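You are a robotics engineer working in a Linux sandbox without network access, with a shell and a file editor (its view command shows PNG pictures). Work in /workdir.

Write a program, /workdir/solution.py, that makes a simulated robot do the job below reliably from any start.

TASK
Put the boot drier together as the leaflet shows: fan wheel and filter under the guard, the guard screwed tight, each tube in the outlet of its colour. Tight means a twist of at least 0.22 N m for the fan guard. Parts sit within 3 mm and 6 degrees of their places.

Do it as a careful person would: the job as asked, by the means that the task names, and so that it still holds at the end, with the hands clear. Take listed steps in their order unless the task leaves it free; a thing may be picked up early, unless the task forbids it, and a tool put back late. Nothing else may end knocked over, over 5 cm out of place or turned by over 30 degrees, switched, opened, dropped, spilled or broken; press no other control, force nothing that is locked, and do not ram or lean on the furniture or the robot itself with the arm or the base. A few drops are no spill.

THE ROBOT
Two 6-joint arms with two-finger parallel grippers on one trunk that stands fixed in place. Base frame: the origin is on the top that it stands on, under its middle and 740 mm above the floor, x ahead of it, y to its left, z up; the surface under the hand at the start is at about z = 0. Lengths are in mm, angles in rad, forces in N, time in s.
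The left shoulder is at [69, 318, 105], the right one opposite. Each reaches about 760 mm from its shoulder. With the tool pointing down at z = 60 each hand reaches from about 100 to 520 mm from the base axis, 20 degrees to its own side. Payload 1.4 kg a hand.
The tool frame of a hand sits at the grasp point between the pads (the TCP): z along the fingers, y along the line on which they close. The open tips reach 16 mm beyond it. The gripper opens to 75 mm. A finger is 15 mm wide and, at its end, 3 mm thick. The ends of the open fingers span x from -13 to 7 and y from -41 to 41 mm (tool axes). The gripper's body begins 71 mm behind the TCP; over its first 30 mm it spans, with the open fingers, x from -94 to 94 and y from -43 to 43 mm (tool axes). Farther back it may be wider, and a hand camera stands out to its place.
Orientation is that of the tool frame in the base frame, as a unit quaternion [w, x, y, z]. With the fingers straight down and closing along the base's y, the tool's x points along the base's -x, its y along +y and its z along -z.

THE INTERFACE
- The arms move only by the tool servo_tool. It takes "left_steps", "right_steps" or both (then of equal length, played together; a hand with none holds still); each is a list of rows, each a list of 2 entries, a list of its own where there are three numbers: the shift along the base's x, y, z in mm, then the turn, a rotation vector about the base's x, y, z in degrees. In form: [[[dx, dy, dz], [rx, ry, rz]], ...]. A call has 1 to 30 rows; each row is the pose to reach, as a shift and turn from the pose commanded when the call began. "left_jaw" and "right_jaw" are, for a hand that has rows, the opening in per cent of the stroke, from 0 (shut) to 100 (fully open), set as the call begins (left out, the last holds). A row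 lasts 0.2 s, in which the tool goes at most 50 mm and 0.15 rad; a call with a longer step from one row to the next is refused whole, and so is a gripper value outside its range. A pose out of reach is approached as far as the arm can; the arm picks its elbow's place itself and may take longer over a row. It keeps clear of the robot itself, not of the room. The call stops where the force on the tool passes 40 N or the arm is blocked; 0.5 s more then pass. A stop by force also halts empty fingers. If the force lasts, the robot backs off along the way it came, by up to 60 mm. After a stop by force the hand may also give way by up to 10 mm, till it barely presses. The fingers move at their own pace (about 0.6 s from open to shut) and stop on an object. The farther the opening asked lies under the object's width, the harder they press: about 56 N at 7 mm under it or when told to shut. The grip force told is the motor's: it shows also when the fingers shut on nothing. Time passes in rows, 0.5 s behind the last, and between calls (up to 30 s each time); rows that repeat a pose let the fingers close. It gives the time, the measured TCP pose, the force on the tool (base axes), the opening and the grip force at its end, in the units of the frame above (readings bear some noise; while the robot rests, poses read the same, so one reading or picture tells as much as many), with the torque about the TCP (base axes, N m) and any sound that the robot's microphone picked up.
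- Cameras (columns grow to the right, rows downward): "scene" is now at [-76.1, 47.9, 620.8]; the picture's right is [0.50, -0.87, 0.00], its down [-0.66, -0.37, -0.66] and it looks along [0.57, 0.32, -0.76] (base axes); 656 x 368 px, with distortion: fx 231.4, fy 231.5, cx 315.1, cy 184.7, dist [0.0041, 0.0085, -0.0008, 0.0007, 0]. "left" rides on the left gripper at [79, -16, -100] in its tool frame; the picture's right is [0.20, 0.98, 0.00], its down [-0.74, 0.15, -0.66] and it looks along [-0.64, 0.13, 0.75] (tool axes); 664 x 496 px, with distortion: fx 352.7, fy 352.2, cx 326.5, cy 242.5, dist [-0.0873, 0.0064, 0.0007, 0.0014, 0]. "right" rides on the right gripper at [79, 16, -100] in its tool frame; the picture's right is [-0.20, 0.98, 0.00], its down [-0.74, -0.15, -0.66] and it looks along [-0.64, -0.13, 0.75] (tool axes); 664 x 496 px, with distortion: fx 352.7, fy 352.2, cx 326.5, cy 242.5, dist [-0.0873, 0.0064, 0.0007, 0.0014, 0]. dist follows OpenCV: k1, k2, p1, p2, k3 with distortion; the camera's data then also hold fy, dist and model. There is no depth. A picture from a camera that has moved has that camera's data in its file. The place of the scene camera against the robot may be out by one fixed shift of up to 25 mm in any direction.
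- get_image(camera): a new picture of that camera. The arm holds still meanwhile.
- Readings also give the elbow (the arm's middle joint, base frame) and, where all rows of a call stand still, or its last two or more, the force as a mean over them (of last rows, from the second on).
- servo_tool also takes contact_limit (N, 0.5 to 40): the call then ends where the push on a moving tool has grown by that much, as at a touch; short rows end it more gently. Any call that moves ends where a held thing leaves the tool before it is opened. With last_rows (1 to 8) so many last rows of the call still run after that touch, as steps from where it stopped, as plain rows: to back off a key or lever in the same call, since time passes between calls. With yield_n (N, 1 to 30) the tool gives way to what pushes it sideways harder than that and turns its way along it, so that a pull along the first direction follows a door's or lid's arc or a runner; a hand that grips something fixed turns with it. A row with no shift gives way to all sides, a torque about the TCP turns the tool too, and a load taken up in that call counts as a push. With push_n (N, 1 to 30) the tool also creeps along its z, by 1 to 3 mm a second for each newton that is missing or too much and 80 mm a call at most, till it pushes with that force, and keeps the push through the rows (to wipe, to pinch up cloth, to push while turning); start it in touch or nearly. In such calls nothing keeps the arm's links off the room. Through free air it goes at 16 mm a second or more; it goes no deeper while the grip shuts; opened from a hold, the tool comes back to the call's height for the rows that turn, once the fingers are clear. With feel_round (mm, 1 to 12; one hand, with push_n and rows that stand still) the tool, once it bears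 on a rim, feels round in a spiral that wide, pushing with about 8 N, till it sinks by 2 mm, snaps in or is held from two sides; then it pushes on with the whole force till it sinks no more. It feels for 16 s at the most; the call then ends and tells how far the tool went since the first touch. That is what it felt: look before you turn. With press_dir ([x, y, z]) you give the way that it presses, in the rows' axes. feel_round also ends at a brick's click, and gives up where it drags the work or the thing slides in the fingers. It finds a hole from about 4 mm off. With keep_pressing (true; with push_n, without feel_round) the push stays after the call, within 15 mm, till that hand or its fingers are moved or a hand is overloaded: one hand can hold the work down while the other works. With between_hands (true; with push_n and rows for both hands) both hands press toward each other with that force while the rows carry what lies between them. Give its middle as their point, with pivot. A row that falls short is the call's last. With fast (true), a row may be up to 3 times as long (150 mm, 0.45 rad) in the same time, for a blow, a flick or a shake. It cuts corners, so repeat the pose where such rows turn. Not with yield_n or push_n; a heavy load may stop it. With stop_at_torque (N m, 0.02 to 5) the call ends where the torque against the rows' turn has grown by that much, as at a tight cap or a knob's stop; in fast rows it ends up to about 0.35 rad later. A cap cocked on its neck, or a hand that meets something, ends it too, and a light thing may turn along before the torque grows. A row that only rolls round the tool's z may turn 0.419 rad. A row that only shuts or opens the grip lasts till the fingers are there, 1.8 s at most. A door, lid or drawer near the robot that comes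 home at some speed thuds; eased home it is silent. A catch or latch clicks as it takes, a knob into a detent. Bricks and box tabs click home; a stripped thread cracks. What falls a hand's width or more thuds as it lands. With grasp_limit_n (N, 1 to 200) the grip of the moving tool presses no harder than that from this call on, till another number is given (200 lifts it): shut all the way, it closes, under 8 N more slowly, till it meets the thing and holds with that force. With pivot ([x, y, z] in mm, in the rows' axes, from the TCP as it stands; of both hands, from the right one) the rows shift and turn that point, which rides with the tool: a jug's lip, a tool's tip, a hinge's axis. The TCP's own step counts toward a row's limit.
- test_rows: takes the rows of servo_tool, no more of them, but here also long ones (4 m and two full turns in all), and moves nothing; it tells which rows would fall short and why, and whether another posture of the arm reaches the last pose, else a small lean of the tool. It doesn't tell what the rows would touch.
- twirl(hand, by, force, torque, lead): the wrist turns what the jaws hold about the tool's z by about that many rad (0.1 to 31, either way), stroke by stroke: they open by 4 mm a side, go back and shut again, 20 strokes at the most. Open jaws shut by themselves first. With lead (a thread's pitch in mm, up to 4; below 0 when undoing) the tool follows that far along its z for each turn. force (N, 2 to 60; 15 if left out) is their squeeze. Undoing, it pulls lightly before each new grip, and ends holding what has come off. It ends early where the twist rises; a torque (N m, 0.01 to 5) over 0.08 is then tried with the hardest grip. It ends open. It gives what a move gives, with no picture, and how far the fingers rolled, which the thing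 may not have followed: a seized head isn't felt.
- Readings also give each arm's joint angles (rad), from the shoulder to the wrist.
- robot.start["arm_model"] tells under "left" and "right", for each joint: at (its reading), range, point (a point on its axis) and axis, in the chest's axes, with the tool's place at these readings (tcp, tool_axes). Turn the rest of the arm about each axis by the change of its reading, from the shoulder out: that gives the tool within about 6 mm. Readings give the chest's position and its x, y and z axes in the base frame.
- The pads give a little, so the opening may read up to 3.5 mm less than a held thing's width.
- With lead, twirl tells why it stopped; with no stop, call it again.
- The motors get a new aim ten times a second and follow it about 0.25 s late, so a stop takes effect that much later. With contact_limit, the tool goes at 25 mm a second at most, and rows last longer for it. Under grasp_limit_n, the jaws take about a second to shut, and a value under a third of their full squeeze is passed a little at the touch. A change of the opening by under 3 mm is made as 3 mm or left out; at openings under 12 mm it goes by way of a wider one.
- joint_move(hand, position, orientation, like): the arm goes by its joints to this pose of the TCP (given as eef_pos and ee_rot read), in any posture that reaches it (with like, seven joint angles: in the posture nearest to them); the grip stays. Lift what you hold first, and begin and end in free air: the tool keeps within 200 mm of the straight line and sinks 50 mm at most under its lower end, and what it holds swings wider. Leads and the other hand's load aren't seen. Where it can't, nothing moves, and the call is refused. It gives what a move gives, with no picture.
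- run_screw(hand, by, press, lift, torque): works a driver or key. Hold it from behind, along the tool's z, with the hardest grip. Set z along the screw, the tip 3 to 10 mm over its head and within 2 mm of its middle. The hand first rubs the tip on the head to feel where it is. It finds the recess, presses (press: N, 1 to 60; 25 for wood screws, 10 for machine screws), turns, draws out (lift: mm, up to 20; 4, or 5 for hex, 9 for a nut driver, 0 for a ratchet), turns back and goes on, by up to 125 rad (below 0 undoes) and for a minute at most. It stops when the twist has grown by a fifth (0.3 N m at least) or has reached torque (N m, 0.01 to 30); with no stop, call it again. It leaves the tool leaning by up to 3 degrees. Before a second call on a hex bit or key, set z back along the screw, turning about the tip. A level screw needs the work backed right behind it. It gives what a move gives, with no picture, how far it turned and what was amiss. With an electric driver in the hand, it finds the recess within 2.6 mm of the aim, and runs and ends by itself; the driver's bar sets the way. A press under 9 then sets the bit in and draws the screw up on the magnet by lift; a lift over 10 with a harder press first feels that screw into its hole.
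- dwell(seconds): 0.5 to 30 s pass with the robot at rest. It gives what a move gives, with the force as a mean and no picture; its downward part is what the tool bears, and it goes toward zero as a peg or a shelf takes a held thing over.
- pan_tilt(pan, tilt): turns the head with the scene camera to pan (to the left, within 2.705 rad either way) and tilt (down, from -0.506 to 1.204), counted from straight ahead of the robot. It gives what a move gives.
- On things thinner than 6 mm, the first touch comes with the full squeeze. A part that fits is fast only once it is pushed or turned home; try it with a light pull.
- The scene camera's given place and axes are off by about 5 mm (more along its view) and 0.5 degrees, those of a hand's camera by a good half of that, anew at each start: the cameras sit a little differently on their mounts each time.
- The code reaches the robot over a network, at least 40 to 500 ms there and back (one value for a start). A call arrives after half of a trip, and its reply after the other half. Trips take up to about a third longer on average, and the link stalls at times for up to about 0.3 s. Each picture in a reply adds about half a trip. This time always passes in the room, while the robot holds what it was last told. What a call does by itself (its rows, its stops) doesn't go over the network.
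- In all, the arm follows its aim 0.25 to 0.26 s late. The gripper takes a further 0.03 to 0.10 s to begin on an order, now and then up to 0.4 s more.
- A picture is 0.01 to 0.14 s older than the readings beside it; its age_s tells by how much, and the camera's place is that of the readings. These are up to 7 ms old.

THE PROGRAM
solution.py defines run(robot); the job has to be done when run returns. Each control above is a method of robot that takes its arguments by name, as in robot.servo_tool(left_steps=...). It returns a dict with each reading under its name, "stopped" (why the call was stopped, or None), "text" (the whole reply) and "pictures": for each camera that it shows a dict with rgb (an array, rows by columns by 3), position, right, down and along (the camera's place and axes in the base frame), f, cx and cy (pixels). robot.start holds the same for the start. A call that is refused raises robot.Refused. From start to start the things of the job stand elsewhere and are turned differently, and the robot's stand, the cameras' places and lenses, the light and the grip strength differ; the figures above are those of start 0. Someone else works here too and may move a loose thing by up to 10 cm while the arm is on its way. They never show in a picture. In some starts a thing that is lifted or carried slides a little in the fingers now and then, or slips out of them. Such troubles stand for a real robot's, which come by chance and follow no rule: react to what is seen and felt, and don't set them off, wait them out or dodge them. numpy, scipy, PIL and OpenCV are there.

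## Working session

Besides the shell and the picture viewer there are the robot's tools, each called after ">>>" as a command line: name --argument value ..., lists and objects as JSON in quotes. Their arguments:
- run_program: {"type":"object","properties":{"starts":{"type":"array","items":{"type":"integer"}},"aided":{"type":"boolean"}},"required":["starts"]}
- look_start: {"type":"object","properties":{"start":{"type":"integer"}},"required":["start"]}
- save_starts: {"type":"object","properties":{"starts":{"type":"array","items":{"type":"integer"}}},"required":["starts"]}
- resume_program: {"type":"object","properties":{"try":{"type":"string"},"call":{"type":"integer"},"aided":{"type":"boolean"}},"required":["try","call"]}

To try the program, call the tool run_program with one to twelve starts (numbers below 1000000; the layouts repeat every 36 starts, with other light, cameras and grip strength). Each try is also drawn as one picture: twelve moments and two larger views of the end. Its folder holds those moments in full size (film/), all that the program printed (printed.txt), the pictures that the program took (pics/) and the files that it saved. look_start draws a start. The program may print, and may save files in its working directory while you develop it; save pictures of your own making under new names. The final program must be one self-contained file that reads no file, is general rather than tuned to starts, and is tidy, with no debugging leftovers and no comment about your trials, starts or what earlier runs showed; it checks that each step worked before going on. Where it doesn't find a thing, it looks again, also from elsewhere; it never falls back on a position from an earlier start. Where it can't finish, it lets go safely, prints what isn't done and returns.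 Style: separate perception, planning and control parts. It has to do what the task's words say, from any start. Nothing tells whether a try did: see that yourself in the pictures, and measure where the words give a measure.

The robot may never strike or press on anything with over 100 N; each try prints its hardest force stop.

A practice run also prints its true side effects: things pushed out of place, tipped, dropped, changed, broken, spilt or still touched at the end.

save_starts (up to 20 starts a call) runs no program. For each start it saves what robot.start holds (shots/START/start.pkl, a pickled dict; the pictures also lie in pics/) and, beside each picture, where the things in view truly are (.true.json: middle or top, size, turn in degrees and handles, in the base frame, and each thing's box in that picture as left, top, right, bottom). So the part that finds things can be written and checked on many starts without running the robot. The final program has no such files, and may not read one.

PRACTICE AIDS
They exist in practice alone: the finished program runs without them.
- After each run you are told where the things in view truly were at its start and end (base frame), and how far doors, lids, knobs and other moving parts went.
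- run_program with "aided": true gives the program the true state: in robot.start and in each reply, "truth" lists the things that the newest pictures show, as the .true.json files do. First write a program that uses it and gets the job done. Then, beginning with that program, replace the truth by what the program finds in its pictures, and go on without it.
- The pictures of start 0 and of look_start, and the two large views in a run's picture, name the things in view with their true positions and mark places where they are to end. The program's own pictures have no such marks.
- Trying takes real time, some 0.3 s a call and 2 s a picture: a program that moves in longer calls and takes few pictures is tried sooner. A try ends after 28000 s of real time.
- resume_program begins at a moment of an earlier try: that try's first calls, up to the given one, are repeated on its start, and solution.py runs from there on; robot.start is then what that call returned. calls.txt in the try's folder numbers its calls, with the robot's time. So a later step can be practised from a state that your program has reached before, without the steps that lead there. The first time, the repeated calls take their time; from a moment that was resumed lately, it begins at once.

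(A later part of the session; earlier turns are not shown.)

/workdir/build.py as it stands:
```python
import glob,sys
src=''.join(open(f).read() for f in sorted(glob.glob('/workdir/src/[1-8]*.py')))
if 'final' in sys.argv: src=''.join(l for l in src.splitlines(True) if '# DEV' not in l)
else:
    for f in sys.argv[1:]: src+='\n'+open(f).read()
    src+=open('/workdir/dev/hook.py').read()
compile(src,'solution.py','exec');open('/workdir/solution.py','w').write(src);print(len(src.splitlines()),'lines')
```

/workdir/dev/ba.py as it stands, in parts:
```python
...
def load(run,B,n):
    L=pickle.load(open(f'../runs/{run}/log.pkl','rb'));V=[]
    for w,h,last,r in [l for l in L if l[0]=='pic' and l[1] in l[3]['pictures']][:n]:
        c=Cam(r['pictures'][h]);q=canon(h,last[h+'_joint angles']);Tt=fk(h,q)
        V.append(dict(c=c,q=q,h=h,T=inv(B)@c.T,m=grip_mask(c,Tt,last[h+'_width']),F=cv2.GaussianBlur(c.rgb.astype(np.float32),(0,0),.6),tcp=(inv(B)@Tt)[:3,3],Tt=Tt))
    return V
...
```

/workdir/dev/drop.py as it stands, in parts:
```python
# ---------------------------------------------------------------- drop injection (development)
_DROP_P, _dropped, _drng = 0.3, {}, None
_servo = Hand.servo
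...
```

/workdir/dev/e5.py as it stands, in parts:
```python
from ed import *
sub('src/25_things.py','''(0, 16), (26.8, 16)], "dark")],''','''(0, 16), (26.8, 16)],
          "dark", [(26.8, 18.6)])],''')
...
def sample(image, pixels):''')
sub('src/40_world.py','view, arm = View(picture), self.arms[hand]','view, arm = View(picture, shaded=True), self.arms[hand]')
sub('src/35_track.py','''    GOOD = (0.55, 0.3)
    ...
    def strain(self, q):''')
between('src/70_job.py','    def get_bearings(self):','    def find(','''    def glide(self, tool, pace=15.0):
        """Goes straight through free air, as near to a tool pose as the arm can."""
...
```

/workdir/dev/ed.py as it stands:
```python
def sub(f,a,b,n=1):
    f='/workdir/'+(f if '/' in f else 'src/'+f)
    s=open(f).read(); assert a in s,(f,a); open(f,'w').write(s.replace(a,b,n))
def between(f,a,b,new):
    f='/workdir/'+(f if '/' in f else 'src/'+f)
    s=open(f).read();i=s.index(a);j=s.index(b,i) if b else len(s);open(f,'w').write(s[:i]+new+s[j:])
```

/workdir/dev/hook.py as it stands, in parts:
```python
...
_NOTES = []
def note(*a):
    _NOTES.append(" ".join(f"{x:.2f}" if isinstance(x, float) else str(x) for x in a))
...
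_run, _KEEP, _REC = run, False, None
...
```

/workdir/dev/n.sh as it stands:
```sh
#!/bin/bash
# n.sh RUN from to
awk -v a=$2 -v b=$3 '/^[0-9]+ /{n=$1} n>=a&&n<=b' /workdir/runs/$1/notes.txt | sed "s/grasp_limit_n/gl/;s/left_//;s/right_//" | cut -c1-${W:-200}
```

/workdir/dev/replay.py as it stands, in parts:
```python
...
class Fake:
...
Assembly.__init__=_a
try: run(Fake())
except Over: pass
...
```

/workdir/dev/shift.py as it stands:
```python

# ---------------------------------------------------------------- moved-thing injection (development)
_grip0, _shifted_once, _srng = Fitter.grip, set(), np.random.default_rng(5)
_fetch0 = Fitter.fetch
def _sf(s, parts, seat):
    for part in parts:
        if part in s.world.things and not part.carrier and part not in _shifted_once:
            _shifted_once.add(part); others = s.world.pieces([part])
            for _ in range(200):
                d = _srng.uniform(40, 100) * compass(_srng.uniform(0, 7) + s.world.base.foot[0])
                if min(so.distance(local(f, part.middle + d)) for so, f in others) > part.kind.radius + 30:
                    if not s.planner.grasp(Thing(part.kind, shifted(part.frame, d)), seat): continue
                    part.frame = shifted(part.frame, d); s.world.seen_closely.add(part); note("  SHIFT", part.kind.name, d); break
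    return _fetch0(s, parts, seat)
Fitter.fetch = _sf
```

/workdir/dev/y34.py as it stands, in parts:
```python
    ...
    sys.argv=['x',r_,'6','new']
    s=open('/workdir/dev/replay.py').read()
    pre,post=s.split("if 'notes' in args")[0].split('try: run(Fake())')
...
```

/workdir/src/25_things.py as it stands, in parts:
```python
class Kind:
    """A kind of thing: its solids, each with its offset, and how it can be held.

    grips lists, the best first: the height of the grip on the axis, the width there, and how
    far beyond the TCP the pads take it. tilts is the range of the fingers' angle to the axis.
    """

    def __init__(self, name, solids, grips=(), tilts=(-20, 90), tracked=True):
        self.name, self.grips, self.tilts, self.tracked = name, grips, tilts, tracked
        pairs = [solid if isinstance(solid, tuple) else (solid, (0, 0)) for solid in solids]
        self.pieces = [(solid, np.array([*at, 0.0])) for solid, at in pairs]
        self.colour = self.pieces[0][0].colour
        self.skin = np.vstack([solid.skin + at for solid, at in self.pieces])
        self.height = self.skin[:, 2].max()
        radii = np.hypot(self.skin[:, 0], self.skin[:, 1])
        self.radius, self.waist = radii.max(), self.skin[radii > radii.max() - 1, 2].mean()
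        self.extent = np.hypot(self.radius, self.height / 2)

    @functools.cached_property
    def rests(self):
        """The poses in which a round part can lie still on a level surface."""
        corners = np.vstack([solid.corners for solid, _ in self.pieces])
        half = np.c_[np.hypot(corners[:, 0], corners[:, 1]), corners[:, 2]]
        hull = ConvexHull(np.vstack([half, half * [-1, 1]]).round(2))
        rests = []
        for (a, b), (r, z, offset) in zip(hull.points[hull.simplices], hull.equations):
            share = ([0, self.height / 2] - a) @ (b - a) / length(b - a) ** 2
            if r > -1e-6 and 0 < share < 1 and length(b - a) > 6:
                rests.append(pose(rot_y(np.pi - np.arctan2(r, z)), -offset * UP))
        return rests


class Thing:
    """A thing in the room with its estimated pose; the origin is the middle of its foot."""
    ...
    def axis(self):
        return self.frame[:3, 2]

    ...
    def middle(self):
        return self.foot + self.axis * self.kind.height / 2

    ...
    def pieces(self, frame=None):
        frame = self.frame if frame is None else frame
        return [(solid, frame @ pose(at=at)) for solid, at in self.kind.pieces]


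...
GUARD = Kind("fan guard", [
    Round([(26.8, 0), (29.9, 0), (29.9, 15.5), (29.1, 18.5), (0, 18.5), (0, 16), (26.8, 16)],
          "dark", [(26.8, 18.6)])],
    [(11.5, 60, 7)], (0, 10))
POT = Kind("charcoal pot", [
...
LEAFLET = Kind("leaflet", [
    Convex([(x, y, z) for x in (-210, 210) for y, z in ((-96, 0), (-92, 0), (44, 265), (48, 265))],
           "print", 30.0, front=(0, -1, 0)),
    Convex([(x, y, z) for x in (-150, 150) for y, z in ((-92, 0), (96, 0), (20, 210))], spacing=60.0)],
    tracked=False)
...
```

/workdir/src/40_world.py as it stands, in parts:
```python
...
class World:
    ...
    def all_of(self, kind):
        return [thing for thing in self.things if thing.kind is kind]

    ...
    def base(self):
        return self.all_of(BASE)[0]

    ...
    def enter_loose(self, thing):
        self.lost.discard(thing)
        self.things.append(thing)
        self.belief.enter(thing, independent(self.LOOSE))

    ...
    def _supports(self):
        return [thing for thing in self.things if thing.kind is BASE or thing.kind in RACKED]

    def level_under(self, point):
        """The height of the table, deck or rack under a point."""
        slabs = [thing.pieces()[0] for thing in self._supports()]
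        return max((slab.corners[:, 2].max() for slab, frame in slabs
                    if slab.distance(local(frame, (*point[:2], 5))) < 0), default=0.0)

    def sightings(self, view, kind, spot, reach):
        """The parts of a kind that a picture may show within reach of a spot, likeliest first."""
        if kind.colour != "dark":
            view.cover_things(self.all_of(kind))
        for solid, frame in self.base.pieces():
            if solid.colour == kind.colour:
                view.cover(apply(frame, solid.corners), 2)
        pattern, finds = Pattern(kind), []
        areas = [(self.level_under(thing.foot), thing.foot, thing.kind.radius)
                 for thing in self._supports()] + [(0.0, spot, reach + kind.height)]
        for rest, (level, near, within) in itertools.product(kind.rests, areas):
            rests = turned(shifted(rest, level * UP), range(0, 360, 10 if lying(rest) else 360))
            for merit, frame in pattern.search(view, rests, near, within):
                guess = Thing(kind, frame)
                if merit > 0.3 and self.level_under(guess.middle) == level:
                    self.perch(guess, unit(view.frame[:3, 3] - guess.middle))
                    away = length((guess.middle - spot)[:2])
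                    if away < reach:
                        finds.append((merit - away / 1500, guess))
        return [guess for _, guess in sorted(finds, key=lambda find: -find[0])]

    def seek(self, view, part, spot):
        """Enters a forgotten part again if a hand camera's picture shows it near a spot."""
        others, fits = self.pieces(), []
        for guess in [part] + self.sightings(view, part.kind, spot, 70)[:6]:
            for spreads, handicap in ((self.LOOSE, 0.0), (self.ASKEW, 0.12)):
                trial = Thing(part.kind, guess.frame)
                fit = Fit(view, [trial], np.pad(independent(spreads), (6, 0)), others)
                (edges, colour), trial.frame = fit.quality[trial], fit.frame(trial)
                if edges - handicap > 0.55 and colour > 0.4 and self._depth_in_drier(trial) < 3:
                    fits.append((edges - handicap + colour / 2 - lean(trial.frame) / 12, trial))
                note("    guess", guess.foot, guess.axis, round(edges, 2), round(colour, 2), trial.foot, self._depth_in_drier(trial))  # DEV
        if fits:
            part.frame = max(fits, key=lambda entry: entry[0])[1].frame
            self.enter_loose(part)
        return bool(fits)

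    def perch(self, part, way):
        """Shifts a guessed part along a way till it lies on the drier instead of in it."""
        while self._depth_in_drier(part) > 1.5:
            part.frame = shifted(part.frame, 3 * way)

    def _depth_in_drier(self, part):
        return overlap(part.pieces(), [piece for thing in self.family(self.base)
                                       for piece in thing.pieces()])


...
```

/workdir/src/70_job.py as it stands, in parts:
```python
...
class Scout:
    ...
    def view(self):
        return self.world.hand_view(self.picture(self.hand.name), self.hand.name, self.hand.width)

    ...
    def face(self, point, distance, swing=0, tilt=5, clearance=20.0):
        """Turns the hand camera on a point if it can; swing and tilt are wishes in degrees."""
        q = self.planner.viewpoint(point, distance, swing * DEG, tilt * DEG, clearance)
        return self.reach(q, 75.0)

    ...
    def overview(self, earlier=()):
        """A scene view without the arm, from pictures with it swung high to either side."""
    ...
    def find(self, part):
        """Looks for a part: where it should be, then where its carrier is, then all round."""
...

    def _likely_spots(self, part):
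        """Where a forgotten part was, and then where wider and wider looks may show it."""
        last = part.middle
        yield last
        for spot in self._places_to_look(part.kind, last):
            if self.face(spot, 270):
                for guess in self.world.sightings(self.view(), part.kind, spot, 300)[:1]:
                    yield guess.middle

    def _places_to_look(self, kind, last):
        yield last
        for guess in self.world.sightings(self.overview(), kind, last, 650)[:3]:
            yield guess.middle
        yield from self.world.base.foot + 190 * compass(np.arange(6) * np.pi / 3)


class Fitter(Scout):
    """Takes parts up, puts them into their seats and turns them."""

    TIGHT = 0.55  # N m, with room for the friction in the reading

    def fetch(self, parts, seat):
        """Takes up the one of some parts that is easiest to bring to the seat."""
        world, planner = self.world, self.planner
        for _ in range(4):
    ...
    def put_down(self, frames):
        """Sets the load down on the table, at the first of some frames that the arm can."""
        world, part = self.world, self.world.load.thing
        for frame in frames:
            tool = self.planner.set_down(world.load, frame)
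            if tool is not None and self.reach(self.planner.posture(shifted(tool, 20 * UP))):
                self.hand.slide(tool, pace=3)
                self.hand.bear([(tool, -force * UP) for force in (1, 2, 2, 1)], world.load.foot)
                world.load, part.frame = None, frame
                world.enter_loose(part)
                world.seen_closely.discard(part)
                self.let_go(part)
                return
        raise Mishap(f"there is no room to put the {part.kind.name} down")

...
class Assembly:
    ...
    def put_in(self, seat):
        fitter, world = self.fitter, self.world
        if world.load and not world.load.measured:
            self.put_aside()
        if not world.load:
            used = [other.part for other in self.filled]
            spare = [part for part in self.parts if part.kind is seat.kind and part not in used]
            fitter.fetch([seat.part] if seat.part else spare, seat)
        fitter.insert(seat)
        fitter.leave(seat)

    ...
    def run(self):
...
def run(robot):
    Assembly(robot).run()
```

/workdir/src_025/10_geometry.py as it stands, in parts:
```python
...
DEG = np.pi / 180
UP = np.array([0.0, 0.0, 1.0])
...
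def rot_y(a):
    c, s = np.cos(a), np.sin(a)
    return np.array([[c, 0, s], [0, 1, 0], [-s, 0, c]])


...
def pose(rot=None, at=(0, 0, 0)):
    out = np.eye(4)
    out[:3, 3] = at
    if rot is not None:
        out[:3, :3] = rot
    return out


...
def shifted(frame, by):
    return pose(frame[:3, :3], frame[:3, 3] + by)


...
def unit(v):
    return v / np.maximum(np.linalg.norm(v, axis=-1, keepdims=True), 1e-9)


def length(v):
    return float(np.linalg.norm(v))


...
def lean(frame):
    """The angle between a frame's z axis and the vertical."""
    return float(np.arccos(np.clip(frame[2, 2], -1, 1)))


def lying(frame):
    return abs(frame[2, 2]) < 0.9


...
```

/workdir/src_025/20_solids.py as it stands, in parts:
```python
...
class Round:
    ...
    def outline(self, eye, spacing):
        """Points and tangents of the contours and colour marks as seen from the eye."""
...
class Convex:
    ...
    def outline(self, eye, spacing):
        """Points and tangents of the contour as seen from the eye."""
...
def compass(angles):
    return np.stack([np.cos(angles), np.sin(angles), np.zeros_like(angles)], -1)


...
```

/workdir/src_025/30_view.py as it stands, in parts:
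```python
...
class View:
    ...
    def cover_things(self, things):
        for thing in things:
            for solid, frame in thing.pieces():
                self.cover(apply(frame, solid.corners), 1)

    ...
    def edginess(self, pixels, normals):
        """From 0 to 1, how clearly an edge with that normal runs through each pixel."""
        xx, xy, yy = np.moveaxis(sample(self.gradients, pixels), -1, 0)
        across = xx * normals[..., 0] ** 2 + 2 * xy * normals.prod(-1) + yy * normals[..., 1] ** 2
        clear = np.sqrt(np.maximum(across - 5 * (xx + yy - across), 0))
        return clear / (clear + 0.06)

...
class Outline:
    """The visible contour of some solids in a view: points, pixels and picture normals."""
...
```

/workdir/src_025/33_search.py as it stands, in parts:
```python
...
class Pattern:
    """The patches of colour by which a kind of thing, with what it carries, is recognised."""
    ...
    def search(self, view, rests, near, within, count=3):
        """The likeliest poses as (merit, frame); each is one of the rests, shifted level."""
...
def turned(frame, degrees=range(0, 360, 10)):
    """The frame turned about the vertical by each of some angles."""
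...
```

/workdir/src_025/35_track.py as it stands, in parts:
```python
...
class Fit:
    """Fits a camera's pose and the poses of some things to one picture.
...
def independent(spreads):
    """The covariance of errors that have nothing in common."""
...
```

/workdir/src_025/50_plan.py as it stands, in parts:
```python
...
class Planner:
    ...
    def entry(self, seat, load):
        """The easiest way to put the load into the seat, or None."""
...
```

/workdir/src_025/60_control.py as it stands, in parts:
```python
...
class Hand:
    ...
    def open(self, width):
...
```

```bash
cd /workdir && cat > dev/e.py <<'E'
from ed import *
sub('25_things.py','''    far beyond the TCP the pads take it. tilts is the range of the fingers' angle to the axis.
    """

    def __init__(self, name, solids, grips=(), tilts=(-20, 90), tracked=True):
        self.name, self.grips, self.tilts, self.tracked = name, grips, tilts, tracked
''','''    far beyond the TCP the pads take it. tilts is the range of the fingers' angle to the axis.
    A tracked kind is fitted to the hand camera's pictures; an upright one is only sought so.
    """

    def __init__(self, name, solids, grips=(), tilts=(-20, 90), tracked=True, upright=False):
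        self.name, self.grips, self.tilts = name, grips, tilts
        self.tracked, self.upright = tracked, upright
''')
sub('25_things.py','''        return rests


class Thing''','''        return [pose()] if self.upright else rests

    @property
    def props(self):
        """The poses in which it can lean against something."""
        slant = 42 * DEG
        return [] if self.upright else [pose(rot_y(slant), UP * self.radius * np.sin(slant))]


class Thing''')
sub('25_things.py','''    [(11.5, 60, 7)], (0, 10))''','''    [(11.5, 60, 7)], (0, 10), upright=True)''')
between('40_world.py','        pattern, finds = Pattern(kind), []\n','    def perch','''        pattern, finds = Pattern(kind), []
        areas = [(self.level_under(thing.foot), thing.foot, thing.kind.radius)
                 for thing in self._supports()] + [(0.0, spot, reach)]
        places = [*itertools.product(kind.rests, areas), *itertools.product(kind.props, areas[:1])]
        for rest, (level, near, within) in places:
            rests = turned(shifted(rest, level * UP), range(0, 360, 10 if lying(rest) else 360))
            for merit, frame in pattern.search(view, rests, near, within):
                guess = Thing(kind, frame)
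                away = length((guess.middle - spot)[:2])
                if merit > 0.3 and away < reach and self.level_under(guess.middle) == level:
                    self.perch(guess, unit(view.frame[:3, 3] - guess.middle))
                    finds.append((merit - away / 1500 - lean(frame) / 50, guess))
        return [guess for _, guess in sorted(finds, key=lambda find: -find[0])]

    def seek(self, view, part, spot):
        """Enters a forgotten part again if a hand camera's picture shows it near a spot."""
        others, fits = self.pieces(), []
        for guess in [part] + self.sightings(view, part.kind, spot, 150)[:7]:
            for spreads, handicap in ((self.LOOSE, 0.0), (self.ASKEW, 0.12)):
                trial = Thing(part.kind, guess.frame)
                fit = Fit(view, [trial], np.pad(independent(spreads), (6, 0)), others)
                (edges, colour), trial.frame = fit.quality[trial], fit.frame(trial)
                if edges - handicap > 0.55 and colour > 0.4 and self._depth_in_drier(trial) < 3:
                    fits.append((edges - handicap + colour / 2 - lean(trial.frame) / 30, trial))
                note("    guess", guess.foot, guess.axis, round(edges, 2), round(colour, 2), trial.middle, lean(trial.frame) / DEG, self._depth_in_drier(trial))  # DEV
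        best = max(fits, key=lambda entry: entry[0])[1] if fits else None
        if best is None or length((best.middle - spot)[:2]) > 50:
            return False
        part.frame = best.frame
        self.enter_loose(part)
        return True

''')
between('70_job.py','    def _likely_spots(self, part):','class Fitter','''    def _likely_spots(self, part):
        """Where wider and wider looks may show a forgotten part, and where it was."""
        last = part.middle
        yield from self._glimpses(part.kind, last)
        yield last
        for guess in self.world.sightings(self.overview(), part.kind, last, 650)[:3]:
            yield from self._glimpses(part.kind, guess.middle)
        for spot in self.world.base.foot + 190 * compass(np.arange(6) * np.pi / 3):
            yield from self._glimpses(part.kind, spot)

    def _glimpses(self, kind, spot):
        if not self.face(spot, 270):
            return []
        return [guess.middle for guess in self.world.sightings(self.view(), kind, spot, 300)[:1]]


''')
sub('70_job.py','''            fitter.fetch([seat.part] if seat.part else spare, seat)
''','''            fitter.fetch([seat.part] if seat.part else spare, seat)
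        seat.part = world.load.thing
''')
sub('70_job.py','''        world, part = self.world, self.world.load.thing
        world.load, seat.part = None, part
''','''        world, part = self.world, seat.part
        world.load = None
''')
E
cd dev && python e.py && cd .. && sed -i 's/_DROP_P, _dropped, _drng = 0.3/_DROP_P, _dropped, _drng = 0.12/' dev/drop.py && python build.py dev/drop.py dev/shift.py; awk '/^[0-9]+ /{n=$1} /DROP|!!|  found|truth|regrasp|^==|misplaced/{print n, $0}' runs/026_start107/notes.txt | cut -c1-170 | tail -n 16;  awk '/^[0-9]+ /{n=$1} /DROP|!!|  found|truth|regrasp|^==|misplaced|STIR|  sw/{print n, $0}' runs/026_start97/notes.txt | cut -c1-170 | tail -n 26 | head -12
```

```text
2553 lines
554   truth ([219.0, 79.0, 42.0], 0) ([736.0, 374.0, 14.0], 103) est [736.6 368.8  14.5] 101.99
554 == glove nozzle cost 0.69 tilt 35.00 h 41.73
570   DROP glove nozzle [399.8 130.9 188.7]
572 !! MISHAP the held thing has left the tool
643 !! MISHAP the glove nozzle is nowhere to be seen
643   truth ([364.0, -49.0, 14.0], 103) ([736.0, 374.0, 14.0], 103) est [401.1 130.4  83.5] 0.00
714 !! MISHAP the glove nozzle is nowhere to be seen
714   truth ([364.0, -49.0, 14.0], 103) ([736.0, 374.0, 14.0], 103) est [401.1 130.4  83.5] 0.00
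785 !! MISHAP the glove nozzle is nowhere to be seen
785   truth ([364.0, -49.0, 14.0], 103) ([736.0, 374.0, 14.0], 103) est [401.1 130.4  83.5] 0.00
865   found [626.  190.4   0.1] [ 0. -0.  1.]
865   truth ([364.0, -49.0, 14.0], 103) ([736.0, 374.0, 14.0], 103) est [626.3 189.5  35.6] 1.66
865 !! MISHAP the hand cannot get at the glove nozzle
900   found [622.3 189.1   7.9] [-0.3 -0.2  0.9]
900   truth ([364.0, -49.0, 14.0], 103) ([736.0, 374.0, 14.0], 103) est [611.4 183.6  41.3] 20.11
900 !! MISHAP the hand cannot get at the glove nozzle
114 !! MISHAP the fan guard is not where it was
131   found [ 365.4 -363.    18. ] [-0.  0. -1.]
131   truth ([365.0, -362.0, 10.0], 0) est [ 365.4 -362.9    8.7] 179.77
131   regrasp to [ 356.2 -362.4   29.9] [1. 0. 0.]
131 == fan guard cost 3.59 tilt 150.00 h 0.93
162   found [ 321.3 -361.8    0. ] [-0. -0.  1.]
162   truth ([321.0, -360.0, 10.0], 180) est [ 321.2 -361.9    9.3] 0.84
162 == fan guard cost 1.37 tilt 10.00 h 18.39
179   sw 11.35
180   STIRRED 11.54 T[ 1.6  0.2 11.7] 180
180 !! MISHAP the fan guard stays on the rim
187   sw 11.54
```

```bash
cd /workdir && dev/n.sh 026_start107 572 643 | grep " pic " | tr '\n' ' '; cat > dev/show.py <<'E'
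import pickle,glob,cv2,numpy as np,sys
d=glob.glob('/workdir/runs/'+sys.argv[1])[0]
L=pickle.load(open(d+'/log.pkl','rb'));ims=[]
for n in map(int,sys.argv[2:]):
    c=L[n][1]['camera']
    P=sorted(glob.glob(d+f'/pics/*_{c}.png'),key=lambda f:int(f.split('/')[-1].split('_')[0]))
    idx=[k for k,(_,kw,r) in enumerate(L) if c in r.get('pictures',{})]
    im=cv2.imread(P[idx.index(n)]);im=(255*(im/255.)**.7).astype(np.uint8)
    im=cv2.resize(im[::-1,::-1] if c!='scene' else im,(532,398));cv2.putText(im,str(n),(5,25),0,.8,(0,255,0),2);ims.append(im)
while len(ims)%3: ims.append(ims[0]*0)
cv2.imwrite('/workdir/pics/a.png',np.vstack([np.hstack(ims[i:i+3]) for i in range(0,len(ims),3)]))
E
python dev/show.py 026_start107 $(dev/n.sh 026_start107 572 643 | grep " pic " | awk '{print $1}' | head -9)
```

```text
577 pic left 580 pic left 583 pic left 586 pic scene 589 pic scene 592 pic left 595 pic left 598 pic left 601 pic left 604 pic left 607 pic left 610 pic left 613 pic left 616 pic left 619 pic left 622 pic left 625 pic left 628 pic left 631 pic left 634 pic left 637 pic left 640 pic left 643 pic left 
```

View /workdir/pics/a.png

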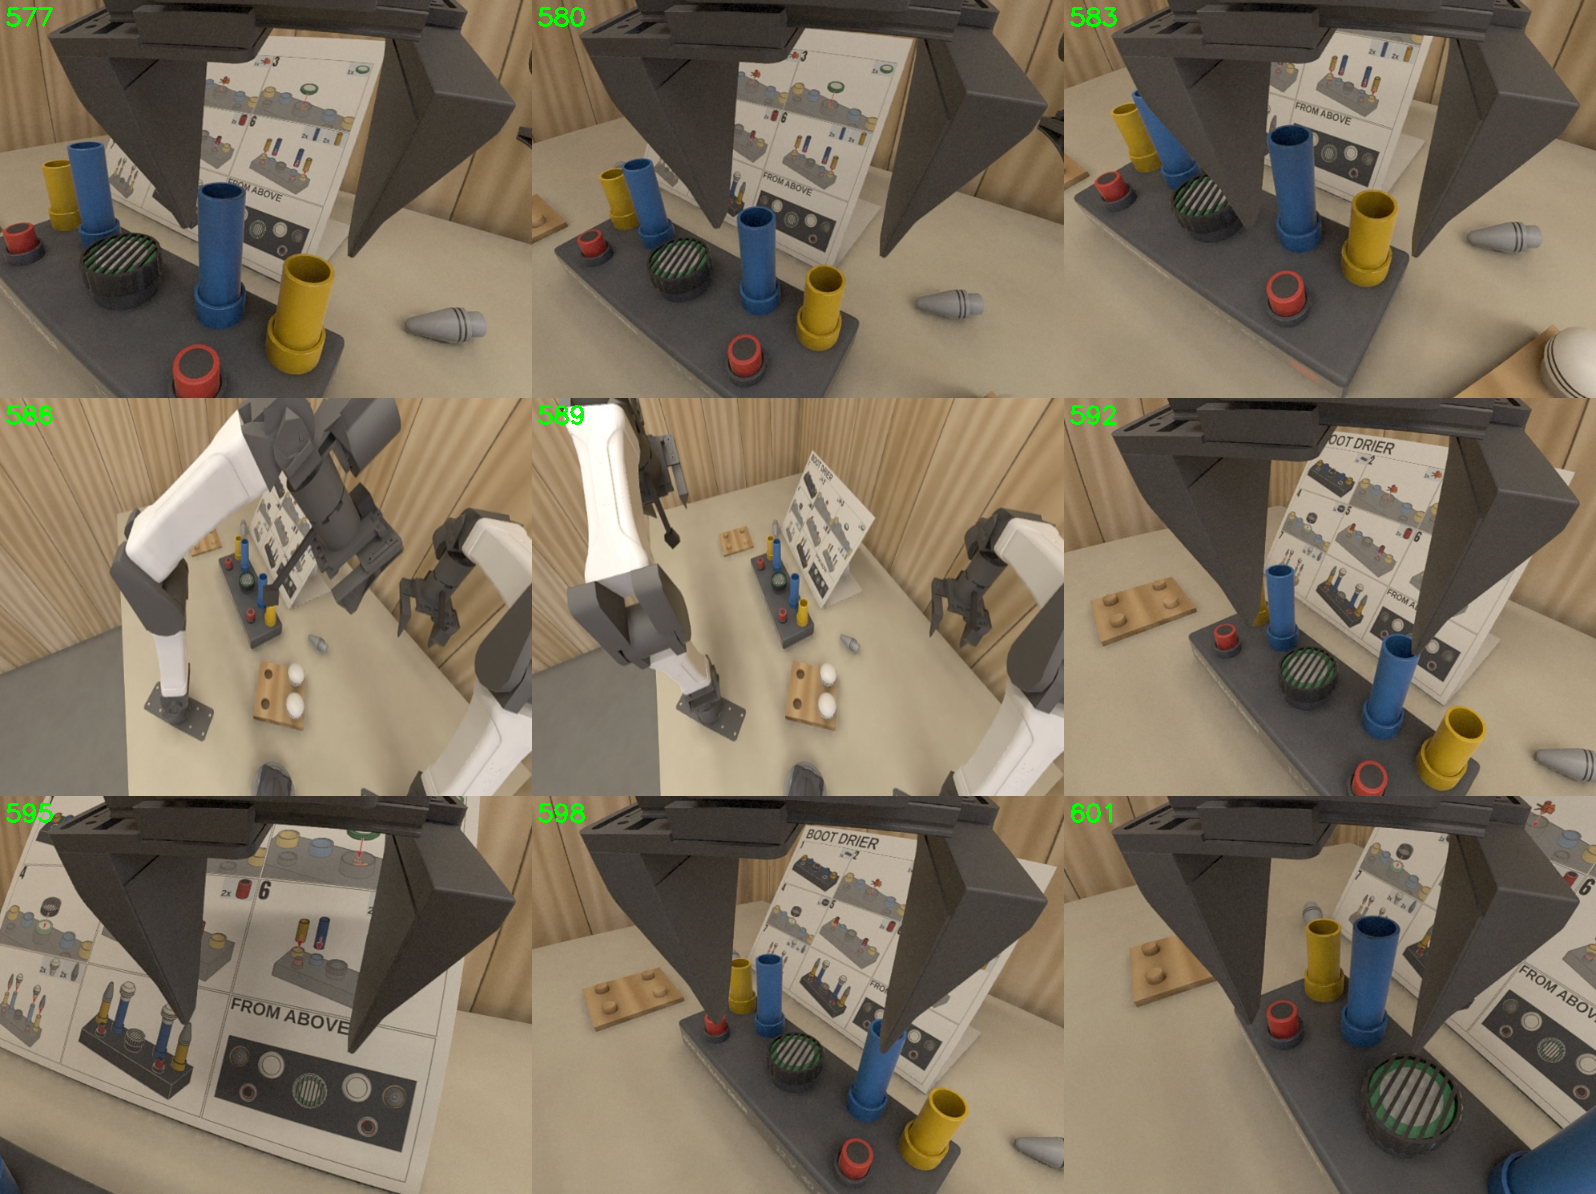

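```bash
cd /workdir && cat > dev/e.py <<'E'
from ed import *
sub('40_world.py','''        if kind.colour != "dark":
            view.cover_things(self.all_of(kind))
''','''        view.cover_things(self.all_of(kind) + self.all_of(LEAFLET))
''')
sub('40_world.py','''                    finds.append((merit - away / 1500 - lean(frame) / 50, guess))
''','''                    outline = Outline(view, view.frame, guess.pieces(), guess.pieces())
                    if outline.share > 0.3:
                        merit += view.edginess(outline.pixels[None], outline.normals).mean()
                    finds.append((merit - away / 1500 - lean(frame) / 50, guess))
''')
sub('40_world.py','''        return [guess for _, guess in sorted(finds''','''        note("    sightings", *(f"{m:.2f}{g.middle.round()}" for m, g in sorted(finds, key=lambda find: -find[0])[:5]))  # DEV
        return [guess for _, guess in sorted(finds''')
E
cd dev && python e.py && cd .. && cat > dev/sight.py <<'E'
"""sight.py RUN last_call: replays, and runs the current sightings beside the old."""
import sys,copy
s=open('/workdir/dev/replay.py').read()
s=s.replace("try: run(Fake())","""_W=World;exec(open('/workdir/src/40_world.py').read());_N=World;World=_W
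Kind.props=property(lambda k:[] if k is GUARD else [pose(rot_y(42*DEG),UP*k.radius*np.sin(42*DEG))])
_old=_W.sightings
def _both(w,view,kind,spot,reach):
    v=copy.copy(view);v.covered=view.covered.copy();_N.sightings(w,v,kind,spot,max(reach,150));new=_NOTES.pop()
    T=[t['centre'] for t in _REC.log[-1][2].get('truth',[]) if t['name']==kind.name]
    r=_old(w,view,kind,spot,reach);print(len(_REC.log)-1,kind.name,T,'old',r[0].middle.round() if r else None,new[13:].replace('.','').replace('  ',' ')[:90]);return r
_W.sightings=_both
try: run(Fake())""")
exec(s)
E
time python dev/sight.py 026_start107 610
```

```text
36 fan wheel [[462.0, 420.0, 10.0]] old None  130[466 421 10] 110[463 421 10] 110[463 421 10] 083[462 421 12] 032[449 420 10]
39 fan wheel [[462.0, 420.0, 10.0]] old [466. 421.  10.]  135[466 421 10] 120[466 422 10] 106[461 419 10] 077[463 421 12] 049[452 418 12]
42 fan wheel [[462.0, 420.0, 10.0]] old [467. 420.  10.]  122[467 420 10] 114[461 418 10] 105[460 418 10] 092[463 419 12] 076[464 418 12]
65 fan wheel [[432.0, 233.0, 55.0]] old [422. 233.  65.]  116[434 234 55] 116[434 234 55] 091[422 233 65] 088[425 234 58] 087[425 236 57]
106 air filter [[318.0, 360.0, 6.0]] old [320. 363.   6.]  166[320 363  6] 096[322 363  6] 049[315 363 26] 042[298 344 26] 034[323 340 26]
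143 fan guard [[274.0, 246.0, 10.0]] old [249. 141.  34.]  132[274 250  9] 132[274 250  9] 128[273 250  9] 118[273 251  9] 083[252 252 30]
146 fan guard [[274.0, 246.0, 10.0]] old [247. 240.  30.]  084[274 243  9] 083[274 242  9] 067[254 232 30] 050[147 81 52] 049[149 356 30]
149 fan guard [[274.0, 246.0, 10.0]] old [254. 247.  30.]  109[274 250  9] 107[273 250  9] 089[254 247 30] 055[264 264 30] 050[260 244  9]
diverged at 173 servo_tool dwell
calls 173 mishaps {'fan wheel is not where it was': 1, 'held thing has left the tool': 1, 'air filter is not where it was': 1, 'fan guard is not where it was': 1}
real	0m35.495s
user	0m45.980s
sys	0m1.024s
```

```bash
cd /workdir && python build.py dev/drop.py dev/shift.py
```

```text
2556 lines
```

>>> run_program --starts '[105,97,107,137,139,133]' --aided true

```text
start 105: the program ran to its end; ended at 834 s after 518 calls; force stops 0; side effects: none; picture: runs/027_start105/film.png
truly, at the start (base frame, mm): fan wheel middle [332.0, 403.0, 10.0], turned -142.0 degrees; air filter middle [344.0, 313.0, 6.0], turned -123.0 degrees; charcoal pot middle [370.0, 443.0, 15.0], turned -159.0 degrees; charcoal pot middle [192.0, 195.0, 15.0], turned -115.0 degrees; glove tube middle [522.0, 615.0, 45.0], turned -118.0 degrees; glove nozzle middle [230.0, 74.0, 42.0], turned -156.0 degrees; boot tube middle [592.0, 578.0, 60.0], turned -118.0 degrees; boot nozzle middle [263.0, 1.0, 37.0], turned -156.0 degrees; boot tube middle [560.0, 516.0, 60.0], turned -118.0 degrees; boot nozzle middle [199.0, -28.0, 37.0], turned -156.0 degrees; glove tube middle [489.0, 553.0, 45.0], turned -118.0 degrees; glove nozzle middle [166.0, 45.0, 42.0], turned -156.0 degrees; fan guard middle [270.0, 273.0, 10.0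], turned -135.0 degrees; leaflet middle [540.0, -27.0, 133.0], turned -140.0 degrees; tube board middle [541.0, 565.0, 11.0], turned -118.0 degrees; nozzle holder middle [214.0, 23.0, 11.0], turned -156.0 degrees
truly, at the end (base frame, mm): air filter middle [432.0, 233.0, 72.0], turned -141.0 degrees; charcoal pot middle [484.0, 333.0, 60.0], turned 168.0 degrees; charcoal pot middle [332.0, 181.0, 60.0], turned -106.0 degrees; glove tube middle [350.0, 116.0, 80.0], turned 175.0 degrees; glove nozzle middle [548.0, 314.0, 135.0], turned -95.0 degrees; boot tube middle [396.0, 161.0, 95.0], turned -168.0 degrees; boot nozzle middle [397.0, 161.0, 160.0], turned -126.0 degrees; boot tube middle [505.0, 270.0, 95.0], turned -144.0 degrees; boot nozzle middle [504.0, 270.0, 160.0], turned -95.0 degrees; glove tube middle [548.0, 314.0, 80.0], turned -135.0 degrees; glove nozzle middle [350.0, 116.0, 135.0], turned -115.0 degrees; fan guard middle [432.0, 233.0, 71.0], turned -156.0 degrees; leaflet middle [540.0, -27.0, 133.0], turned -140.0 degrees; blower base middle [432.0, 233.0, 35.0], turned -135.0 degrees; nozzle holder middle [214.0, 23.0, 11.0], turned -156.0 degrees
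calls 519 mishaps {'fan wheel is not where it was': 1, 'air filter is not where it was': 1, 'fan guard is not where it was': 1, 'charcoal pot is not where it was': 2}

start 97: the program ran to its end; ended at 863 s after 521 calls; force stops 0; side effects: none; picture: runs/027_start97/film.png
truly, at the start (base frame, mm): fan wheel middle [222.0, -203.0, 10.0], turned -66.0 degrees; air filter middle [321.0, -293.0, 6.0], turned -34.0 degrees; charcoal pot middle [267.0, -38.0, 15.0], turned -38.0 degrees; charcoal pot middle [483.0, -425.0, 15.0], turned -66.0 degrees; glove tube middle [156.0, 70.0, 45.0], turned -35.0 degrees; glove nozzle middle [648.0, -388.0, 42.0], turned -47.0 degrees; boot tube middle [201.0, 136.0, 60.0], turned -35.0 degrees; boot nozzle middle [706.0, -334.0, 37.0], turned -47.0 degrees; boot tube middle [259.0, 96.0, 60.0], turned -35.0 degrees; boot nozzle middle [754.0, -386.0, 37.0], turned -47.0 degrees; glove tube middle [213.0, 30.0, 45.0], turned -35.0 degrees; glove nozzle middle [695.0, -440.0, 42.0], turned -47.0 degrees; fan guard middle [365.0, -362.0, 10.0], turned -47.0 degrees; blower base middle [403.0, -205.0, 35.0], turned -45.0 degrees; tube board middle [207.0, 83.0, 11.0], turned -35.0 degrees; leaflet middle [600.0, 69.0, 133.0], turned -42.0 degrees
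truly, at the end (base frame, mm): air filter middle [403.0, -205.0, 72.0], turned -28.0 degrees; charcoal pot middle [303.0, -152.0, 60.0], turned -59.0 degrees; charcoal pot middle [456.0, -304.0, 60.0], turned -43.0 degrees; glove tube middle [520.0, -286.0, 80.0], turned -106.0 degrees; glove nozzle middle [323.0, -88.0, 135.0], turned -5.0 degrees; boot tube middle [476.0, -241.0, 95.0], turned -105.0 degrees; boot nozzle middle [368.0, -132.0, 160.0], turned -45.0 degrees; boot tube middle [368.0, -132.0, 95.0], turned -76.0 degrees; boot nozzle middle [476.0, -241.0, 160.0], turned -35.0 degrees; glove tube middle [323.0, -88.0, 80.0], turned -68.0 degrees; glove nozzle middle [520.0, -285.0, 135.0], turned -25.0 degrees; fan guard middle [403.0, -205.0, 71.0], turned -33.0 degrees; tube board middle [207.0, 83.0, 11.0], turned -35.0 degrees; leaflet middle [600.0, 69.0, 133.0], turned -42.0 degrees; blower base middle [403.0, -205.0, 35.0], turned -45.0 degrees
calls 522 mishaps {'fan wheel is not where it was': 1, 'air filter is not where it was': 1, 'fan guard is not where it was': 1, 'charcoal pot is not where it was': 2}

start 107: the program ran to its end; ended at 861 s after 522 calls; force stops 0; side effects: none; picture: runs/027_start107/film.png
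truly, at the start (base frame, mm): fan wheel middle [462.0, 420.0, 10.0], turned -136.0 degrees; air filter middle [318.0, 360.0, 6.0], turned -112.0 degrees; charcoal pot middle [592.0, 406.0, 15.0], turned -157.0 degrees; charcoal pot middle [243.0, 328.0, 15.0], turned -167.0 degrees; glove tube middle [613.0, 580.0, 45.0], turned -138.0 degrees; glove nozzle middle [219.0, 79.0, 42.0], turned -170.0 degrees; boot tube middle [667.0, 521.0, 60.0], turned -138.0 degrees; boot nozzle middle [233.0, 0.0, 37.0], turned -170.0 degrees; boot tube middle [615.0, 474.0, 60.0], turned -138.0 degrees; boot nozzle middle [164.0, -12.0, 37.0], turned -170.0 degrees; glove tube middle [561.0, 533.0, 45.0], turned -138.0 degrees; glove nozzle middle [150.0, 67.0, 42.0], turned -170.0 degrees; fan guard middle [274.0, 246.0, 10.0], turned -120.0 degrees; nozzle holder middle [192.0, 33.0, 11.0], turned -170.0 degrees; tube board middle [614.0, 527.0, 11.0], turned -138.0 degrees
truly, at the end (base frame, mm): air filter middle [432.0, 233.0, 72.0], turned -130.0 degrees; charcoal pot middle [332.0, 180.0, 60.0], turned -166.0 degrees; charcoal pot middle [485.0, 333.0, 60.0], turned 171.0 degrees; glove tube middle [351.0, 116.0, 80.0], turned 166.0 degrees; glove nozzle middle [350.0, 116.0, 135.0], turned -155.0 degrees; boot tube middle [395.0, 161.0, 95.0], turned 176.0 degrees; boot nozzle middle [504.0, 270.0, 160.0], turned -141.0 degrees; boot tube middle [504.0, 270.0, 95.0], turned -170.0 degrees; boot nozzle middle [396.0, 160.0, 160.0], turned -125.0 degrees; glove tube middle [549.0, 314.0, 80.0], turned -147.0 degrees; glove nozzle middle [549.0, 314.0, 135.0], turned -95.0 degrees; fan guard middle [432.0, 233.0, 71.0], turned -117.0 degrees; blower base middle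 [432.0, 233.0, 35.0], turned -135.0 degrees; nozzle holder middle [192.0, 34.0, 11.0], turned -170.0 degrees; leaflet middle [664.0, 140.0, 133.0], turned -137.0 degrees
calls 523 mishaps {'fan wheel is not where it was': 1, 'air filter is not where it was': 1, 'fan guard is not where it was': 1, 'charcoal pot is not where it was': 2}

start 137: the program ran to its end; ended at 906 s after 572 calls; force stops 0; side effects: none; picture: runs/027_start137/film.png
truly, at the start (base frame, mm): fan wheel middle [420.0, 376.0, 10.0], turned -116.0 degrees; air filter middle [354.0, 334.0, 6.0], turned -142.0 degrees; charcoal pot middle [435.0, 485.0, 15.0], turned -156.0 degrees; charcoal pot middle [233.0, 210.0, 15.0], turned -163.0 degrees; glove tube middle [678.0, 416.0, 45.0], turned -133.0 degrees; glove nozzle middle [151.0, 155.0, 42.0], turned -170.0 degrees; boot tube middle [736.0, 361.0, 60.0], turned -133.0 degrees; boot nozzle middle [165.0, 76.0, 37.0], turned -170.0 degrees; boot tube middle [688.0, 310.0, 60.0], turned -133.0 degrees; boot nozzle middle [96.0, 64.0, 37.0], turned -170.0 degrees; glove tube middle [630.0, 365.0, 45.0], turned -133.0 degrees; glove nozzle middle [82.0, 143.0, 42.0], turned -170.0 degrees; fan guard middle [289.0, 260.0, 10.0], turned -144.0 degrees; blower base middle [431.0, 233.0, 35.0], turned -135.0 degrees; leaflet middle [529.0, -24.0, 133.0], turned -126.0 degrees; tube board middle [683.0, 363.0, 11.0], turned -133.0 degrees
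truly, at the end (base frame, mm): air filter middle [431.0, 234.0, 72.0], turned -162.0 degrees; charcoal pot middle [485.0, 333.0, 60.0], turned 178.0 degrees; charcoal pot middle [332.0, 181.0, 60.0], turned -158.0 degrees; glove tube middle [351.0, 116.0, 80.0], turned -155.0 degrees; glove nozzle middle [548.0, 313.0, 135.0], turned 175.0 degrees; boot tube middle [395.0, 161.0, 95.0], turned -145.0 degrees; boot nozzle middle [395.0, 161.0, 160.0], turned -125.0 degrees; boot tube middle [504.0, 269.0, 95.0], turned -166.0 degrees; boot nozzle middle [504.0, 269.0, 160.0], turned -95.0 degrees; glove tube middle [549.0, 313.0, 80.0], turned -135.0 degrees; glove nozzle middle [351.0, 117.0, 135.0], turned 144.0 degrees; fan guard middle [432.0, 234.0, 71.0], turned -138.0 degrees; leaflet middle [529.0, -24.0, 133.0], turned -126.0 degrees; blower base middle [432.0, 234.0, 35.0], turned -135.0 degrees; nozzle holder middle [124.0, 109.0, 11.0], turned -170.0 degrees
calls 573 mishaps {'fan wheel is not where it was': 1, 'air filter is not where it was': 1, 'fan guard is not where it was': 1, 'held thing has left the tool': 1, 'fan guard stays on the rim': 1, 'charcoal pot is not where it was': 2}

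start 139: the program ran to its end; ended at 1561 s after 871 calls; force stops 0; side effects: none; picture: runs/027_start139/film.png
truly, at the start (base frame, mm): fan wheel middle [433.0, 402.0, 10.0], turned -168.0 degrees; air filter middle [335.0, 305.0, 6.0], turned -135.0 degrees; charcoal pot middle [388.0, 452.0, 15.0], turned -134.0 degrees; charcoal pot middle [193.0, 142.0, 15.0], turned -130.0 degrees; glove tube middle [588.0, 517.0, 45.0], turned -109.0 degrees; glove nozzle middle [260.0, 27.0, 42.0], turned -105.0 degrees; boot tube middle [664.0, 491.0, 60.0], turned -109.0 degrees; boot nozzle middle [337.0, 6.0, 37.0], turned -105.0 degrees; boot tube middle [641.0, 425.0, 60.0], turned -109.0 degrees; boot nozzle middle [319.0, -61.0, 37.0], turned -105.0 degrees; glove tube middle [566.0, 450.0, 45.0], turned -109.0 degrees; glove nozzle middle [242.0, -41.0, 42.0], turned -105.0 degrees; fan guard middle [266.0, 258.0, 10.0], turned -105.0 degrees; nozzle holder middle [289.0, -17.0, 11.0], turned -105.0 degrees
truly, at the end (base frame, mm): air filter middle [432.0, 234.0, 72.0], turned -154.0 degrees; charcoal pot middle [484.0, 333.0, 60.0], turned -153.0 degrees; charcoal pot middle [332.0, 181.0, 60.0], turned -107.0 degrees; glove tube middle [350.0, 116.0, 80.0], turned -170.0 degrees; glove nozzle middle [548.0, 314.0, 135.0], turned -46.0 degrees; boot tube middle [396.0, 160.0, 95.0], turned -158.0 degrees; boot nozzle middle [337.0, 6.0, 37.0], turned -105.0 degrees; boot tube middle [505.0, 269.0, 95.0], turned -126.0 degrees; boot nozzle middle [319.0, -61.0, 37.0], turned -105.0 degrees; glove tube middle [549.0, 314.0, 80.0], turned -114.0 degrees; glove nozzle middle [76.0, 16.0, 14.0], turned -27.0 degrees; fan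 guard middle [432.0, 233.0, 71.0], turned -121.0 degrees; nozzle holder middle [289.0, -17.0, 11.0], turned -105.0 degrees; blower base middle [432.0, 233.0, 35.0], turned -135.0 degrees; leaflet middle [672.0, 132.0, 133.0], turned -116.0 degrees
Stopped because the glove nozzle is nowhere to be seen. Not done: glove nozzle, boot nozzle, boot nozzle.
calls 872 mishaps {'fan wheel is not where it was': 1, 'air filter is not where it was': 1, 'fan guard is not where it was': 1, 'charcoal pot is not where it was': 2, 'held thing has left the tool': 1, 'glove nozzle is nowhere to be seen': 6}

start 133: the program ran to its end; ended at 138 s after 94 calls; force stops 0; side effects: none; picture: runs/027_start133/film.png
truly, at the start (base frame, mm): fan wheel middle [222.0, -203.0, 10.0], turned -66.0 degrees; air filter middle [321.0, -293.0, 6.0], turned -34.0 degrees; charcoal pot middle [267.0, -38.0, 15.0], turned -38.0 degrees; charcoal pot middle [483.0, -425.0, 15.0], turned -66.0 degrees; glove tube middle [156.0, 70.0, 45.0], turned -35.0 degrees; glove nozzle middle [648.0, -388.0, 42.0], turned -47.0 degrees; boot tube middle [201.0, 136.0, 60.0], turned -35.0 degrees; boot nozzle middle [706.0, -334.0, 37.0], turned -47.0 degrees; boot tube middle [259.0, 96.0, 60.0], turned -35.0 degrees; boot nozzle middle [754.0, -386.0, 37.0], turned -47.0 degrees; glove tube middle [213.0, 30.0, 45.0], turned -35.0 degrees; glove nozzle middle [695.0, -440.0, 42.0], turned -47.0 degrees; fan guard middle [365.0, -362.0, 10.0], turned -47.0 degrees; blower base middle [403.0, -205.0, 35.0], turned -45.0 degrees; tube board middle [207.0, 83.0, 11.0], turned -35.0 degrees; leaflet middle [600.0, 69.0, 133.0], turned -42.0 degrees
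truly, at the end (base frame, mm): fan wheel middle [307.0, -222.0, 12.0], turned -134.0 degrees; air filter middle [321.0, -293.0, 6.0], turned -34.0 degrees; charcoal pot middle [267.0, -38.0, 15.0], turned -38.0 degrees; charcoal pot middle [483.0, -425.0, 15.0], turned -66.0 degrees; glove tube middle [156.0, 70.0, 45.0], turned -35.0 degrees; glove nozzle middle [648.0, -388.0, 42.0], turned -47.0 degrees; boot tube middle [201.0, 136.0, 60.0], turned -35.0 degrees; boot nozzle middle [706.0, -334.0, 37.0], turned -47.0 degrees; boot tube middle [259.0, 96.0, 60.0], turned -35.0 degrees; boot nozzle middle [754.0, -386.0, 37.0], turned -47.0 degrees; glove tube middle [213.0, 30.0, 45.0], turned -35.0 degrees; glove nozzle middle [695.0, -440.0, 42.0], turned -47.0 degrees; fan guard middle [365.0, -362.0, 10.0], turned -47.0 degrees; tube board middle [207.0, 83.0, 11.0], turned -35.0 degrees; leaflet middle [600.0, 69.0, 133.0], turned -42.0 degrees; blower base middle [403.0, -205.0, 35.0], turned -45.0 degrees
Stopped because the hand cannot get at the fan wheel. Not done: fan wheel, air filter, fan guard, charcoal pot, charcoal pot, glove tube, glove tube, boot tube, boot tube, glove nozzle, glove nozzle, boot nozzle, boot nozzle, tightening the guard.
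calls 95 mishaps {'fan wheel is not where it was': 1, 'held thing has left the tool': 1, 'hand cannot get at the fan wheel': 5}
```

```bash
cd /workdir && grep -A40 "DROP" runs/027_start133/notes.txt | grep -v servo | cut -c1-150 | head -32;  grep -A400 "DROP" runs/027_start139/notes.txt | grep "sightings\|pic scene" | cut -c1-150 | head -8
```

```text
  DROP fan wheel [ 273.7 -194.7   83.7]
!! MISHAP the held thing has left the tool
62 pic right
    sightings 0.91[ 306. -224.   12.] 0.76[ 306. -224.   12.] 0.70[ 299. -220.   10.] 0.69[ 303. -221.   15.] 0.67[ 295. -225.   12.]
65 pic right
    sightings 0.84[ 309. -225.   13.] 0.84[ 308. -228.   12.] 0.82[ 307. -223.   13.] 0.58[ 297. -223.   10.] 0.51[ 288. -220.   12.]
    guess [ 275.  -193.7    0. ] [0. 0. 1.] 0.06 0.00 [ 275.  -193.7   10. ] 0.00 0.00
    guess [ 275.  -193.7    0. ] [0. 0. 1.] 0.31 0.61 [ 275.  -193.7   10. ] 0.00 0.00
    guess [ 308.6 -225.5    2.5] [0. 0. 1.] 0.31 0.41 [ 308.6 -225.5   12.5] 0.00 1.31
    guess [ 308.6 -225.5    2.5] [0. 0. 1.] 0.44 0.60 [ 308.6 -225.5   12.5] 0.00 1.31
    guess [ 302.7 -224.8   20.3] [ 0.5 -0.3 -0.8] 0.38 0.66 [ 307.7 -228.    12.2] 143.88 0.00
    guess [ 302.7 -224.8   20.3] [ 0.5 -0.3 -0.8] 0.41 0.52 [ 307.7 -228.    12.2] 143.88 0.00
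    guess [ 306.7 -223.1    2.5] [0. 0. 1.] 0.40 0.69 [ 306.7 -223.1   12.5] 0.00 1.33
    guess [ 306.7 -223.1    2.5] [0. 0. 1.] 0.41 0.69 [ 306.7 -223.1   12.5] 0.00 1.33
    guess [ 296.7 -223.2   20. ] [ 0.  0. -1.] 0.28 0.78 [ 296.7 -223.2   10. ] 180.00 0.00
    guess [ 296.7 -223.2   20. ] [ 0.  0. -1.] 0.42 0.57 [ 296.7 -223.2   10. ] 180.00 0.00
    guess [ 293.7 -217.8   20.3] [-0.6 -0.2 -0.8] 0.33 0.55 [ 288.2 -219.8   12.2] 143.88 0.00
    guess [ 293.7 -217.8   20.3] [-0.6 -0.2 -0.8] 0.38 0.55 [ 288.2 -219.8   12.2] 143.88 0.00
    guess [ 298.8 -216.2   44.5] [ 0.  0. -1.] 0.37 0.46 [ 298.8 -216.2   34.5] 180.00 0.00
    guess [ 298.8 -216.2   44.5] [ 0.  0. -1.] 0.28 0.60 [ 298.8 -216.2   34.5] 180.00 0.68
68 pic right
    sightings 0.87[ 300. -223.   12.] 0.70[ 299. -220.   10.] 0.70[ 304. -221.   15.] 0.70[ 304. -221.   15.]
    guess [ 275.  -193.7    0. ] [0. 0. 1.] 0.13 0.00 [ 275.  -193.7   10. ] 0.00 0.00
    guess [ 275.  -193.7    0. ] [0. 0. 1.] 0.41 0.53 [ 275.  -193.7   10. ] 0.00 0.00
    guess [ 301.2 -229.    20.3] [-0.1  0.6 -0.8] 0.54 0.54 [ 300.2 -223.2   12.2] 143.88 0.00
    guess [ 301.2 -229.    20.3] [-0.1  0.6 -0.8] 0.82 0.56 [ 309.4 -222.1    5.9] 141.46 0.00
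    guess [ 298.7 -220.1   20. ] [ 0. -0. -1.] 0.32 0.86 [ 298.7 -220.1   10. ] 180.00 0.00
    guess [ 298.7 -220.1   20. ] [ 0. -0. -1.] 0.42 0.89 [ 298.7 -220.1   10. ] 180.00 0.00
    guess [ 303.5 -221.3    4.7] [0. 0. 1.] 0.39 0.74 [ 303.5 -221.3   14.7] 0.00 0.41
    guess [ 303.5 -221.3    4.7] [0. 0. 1.] 0.48 0.62 [ 303.5 -221.3   14.7] 0.00 0.22
    guess [ 303.5 -221.3    4.7] [0. 0. 1.] 0.39 0.74 [ 303.5 -221.3   14.7] 0.00 0.41
    guess [ 303.5 -221.3    4.7] [0. 0. 1.] 0.48 0.62 [ 303.5 -221.3   14.7] 0.00 0.22
    sightings 0.58[316. -54.  36.] 0.56[337.  16.  36.] 0.50[308. 142.  59.] 0.45[316.   3.  36.] 0.38[295. 135.  59.]
    sightings 0.65[322. -52.  36.] 0.46[356. -77.  14.] 0.42[329. -53.  58.] 0.42[324. -48.  58.] 0.33[322.  82.  53.]
    sightings 0.54[336.  16.  36.] 0.47[320.  -0.  36.] 0.43[217.  44.  36.] 0.39[307. -60.  36.] 0.39[292. -48.  58.]
456 pic scene
459 pic scene
    sightings 1.16[401. 221. 113.] 0.68[323.   3.  58.] 0.60[424. 215.  95.] 0.51[395. 220. 114.] 0.45[413. 239.  95.]
    sightings 0.91[411. 230.  95.] 0.65[337.  13.  36.] 0.58[337. 152.  59.] 0.52[471. 166.  36.] 0.49[383. 197.  82.]
    sightings 0.57[318. 142.  59.] 0.53[316. 170.  92.] 0.51[316. 153.  80.] 0.49[403. 239. 117.] 0.49[463. 296.  80.]
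```

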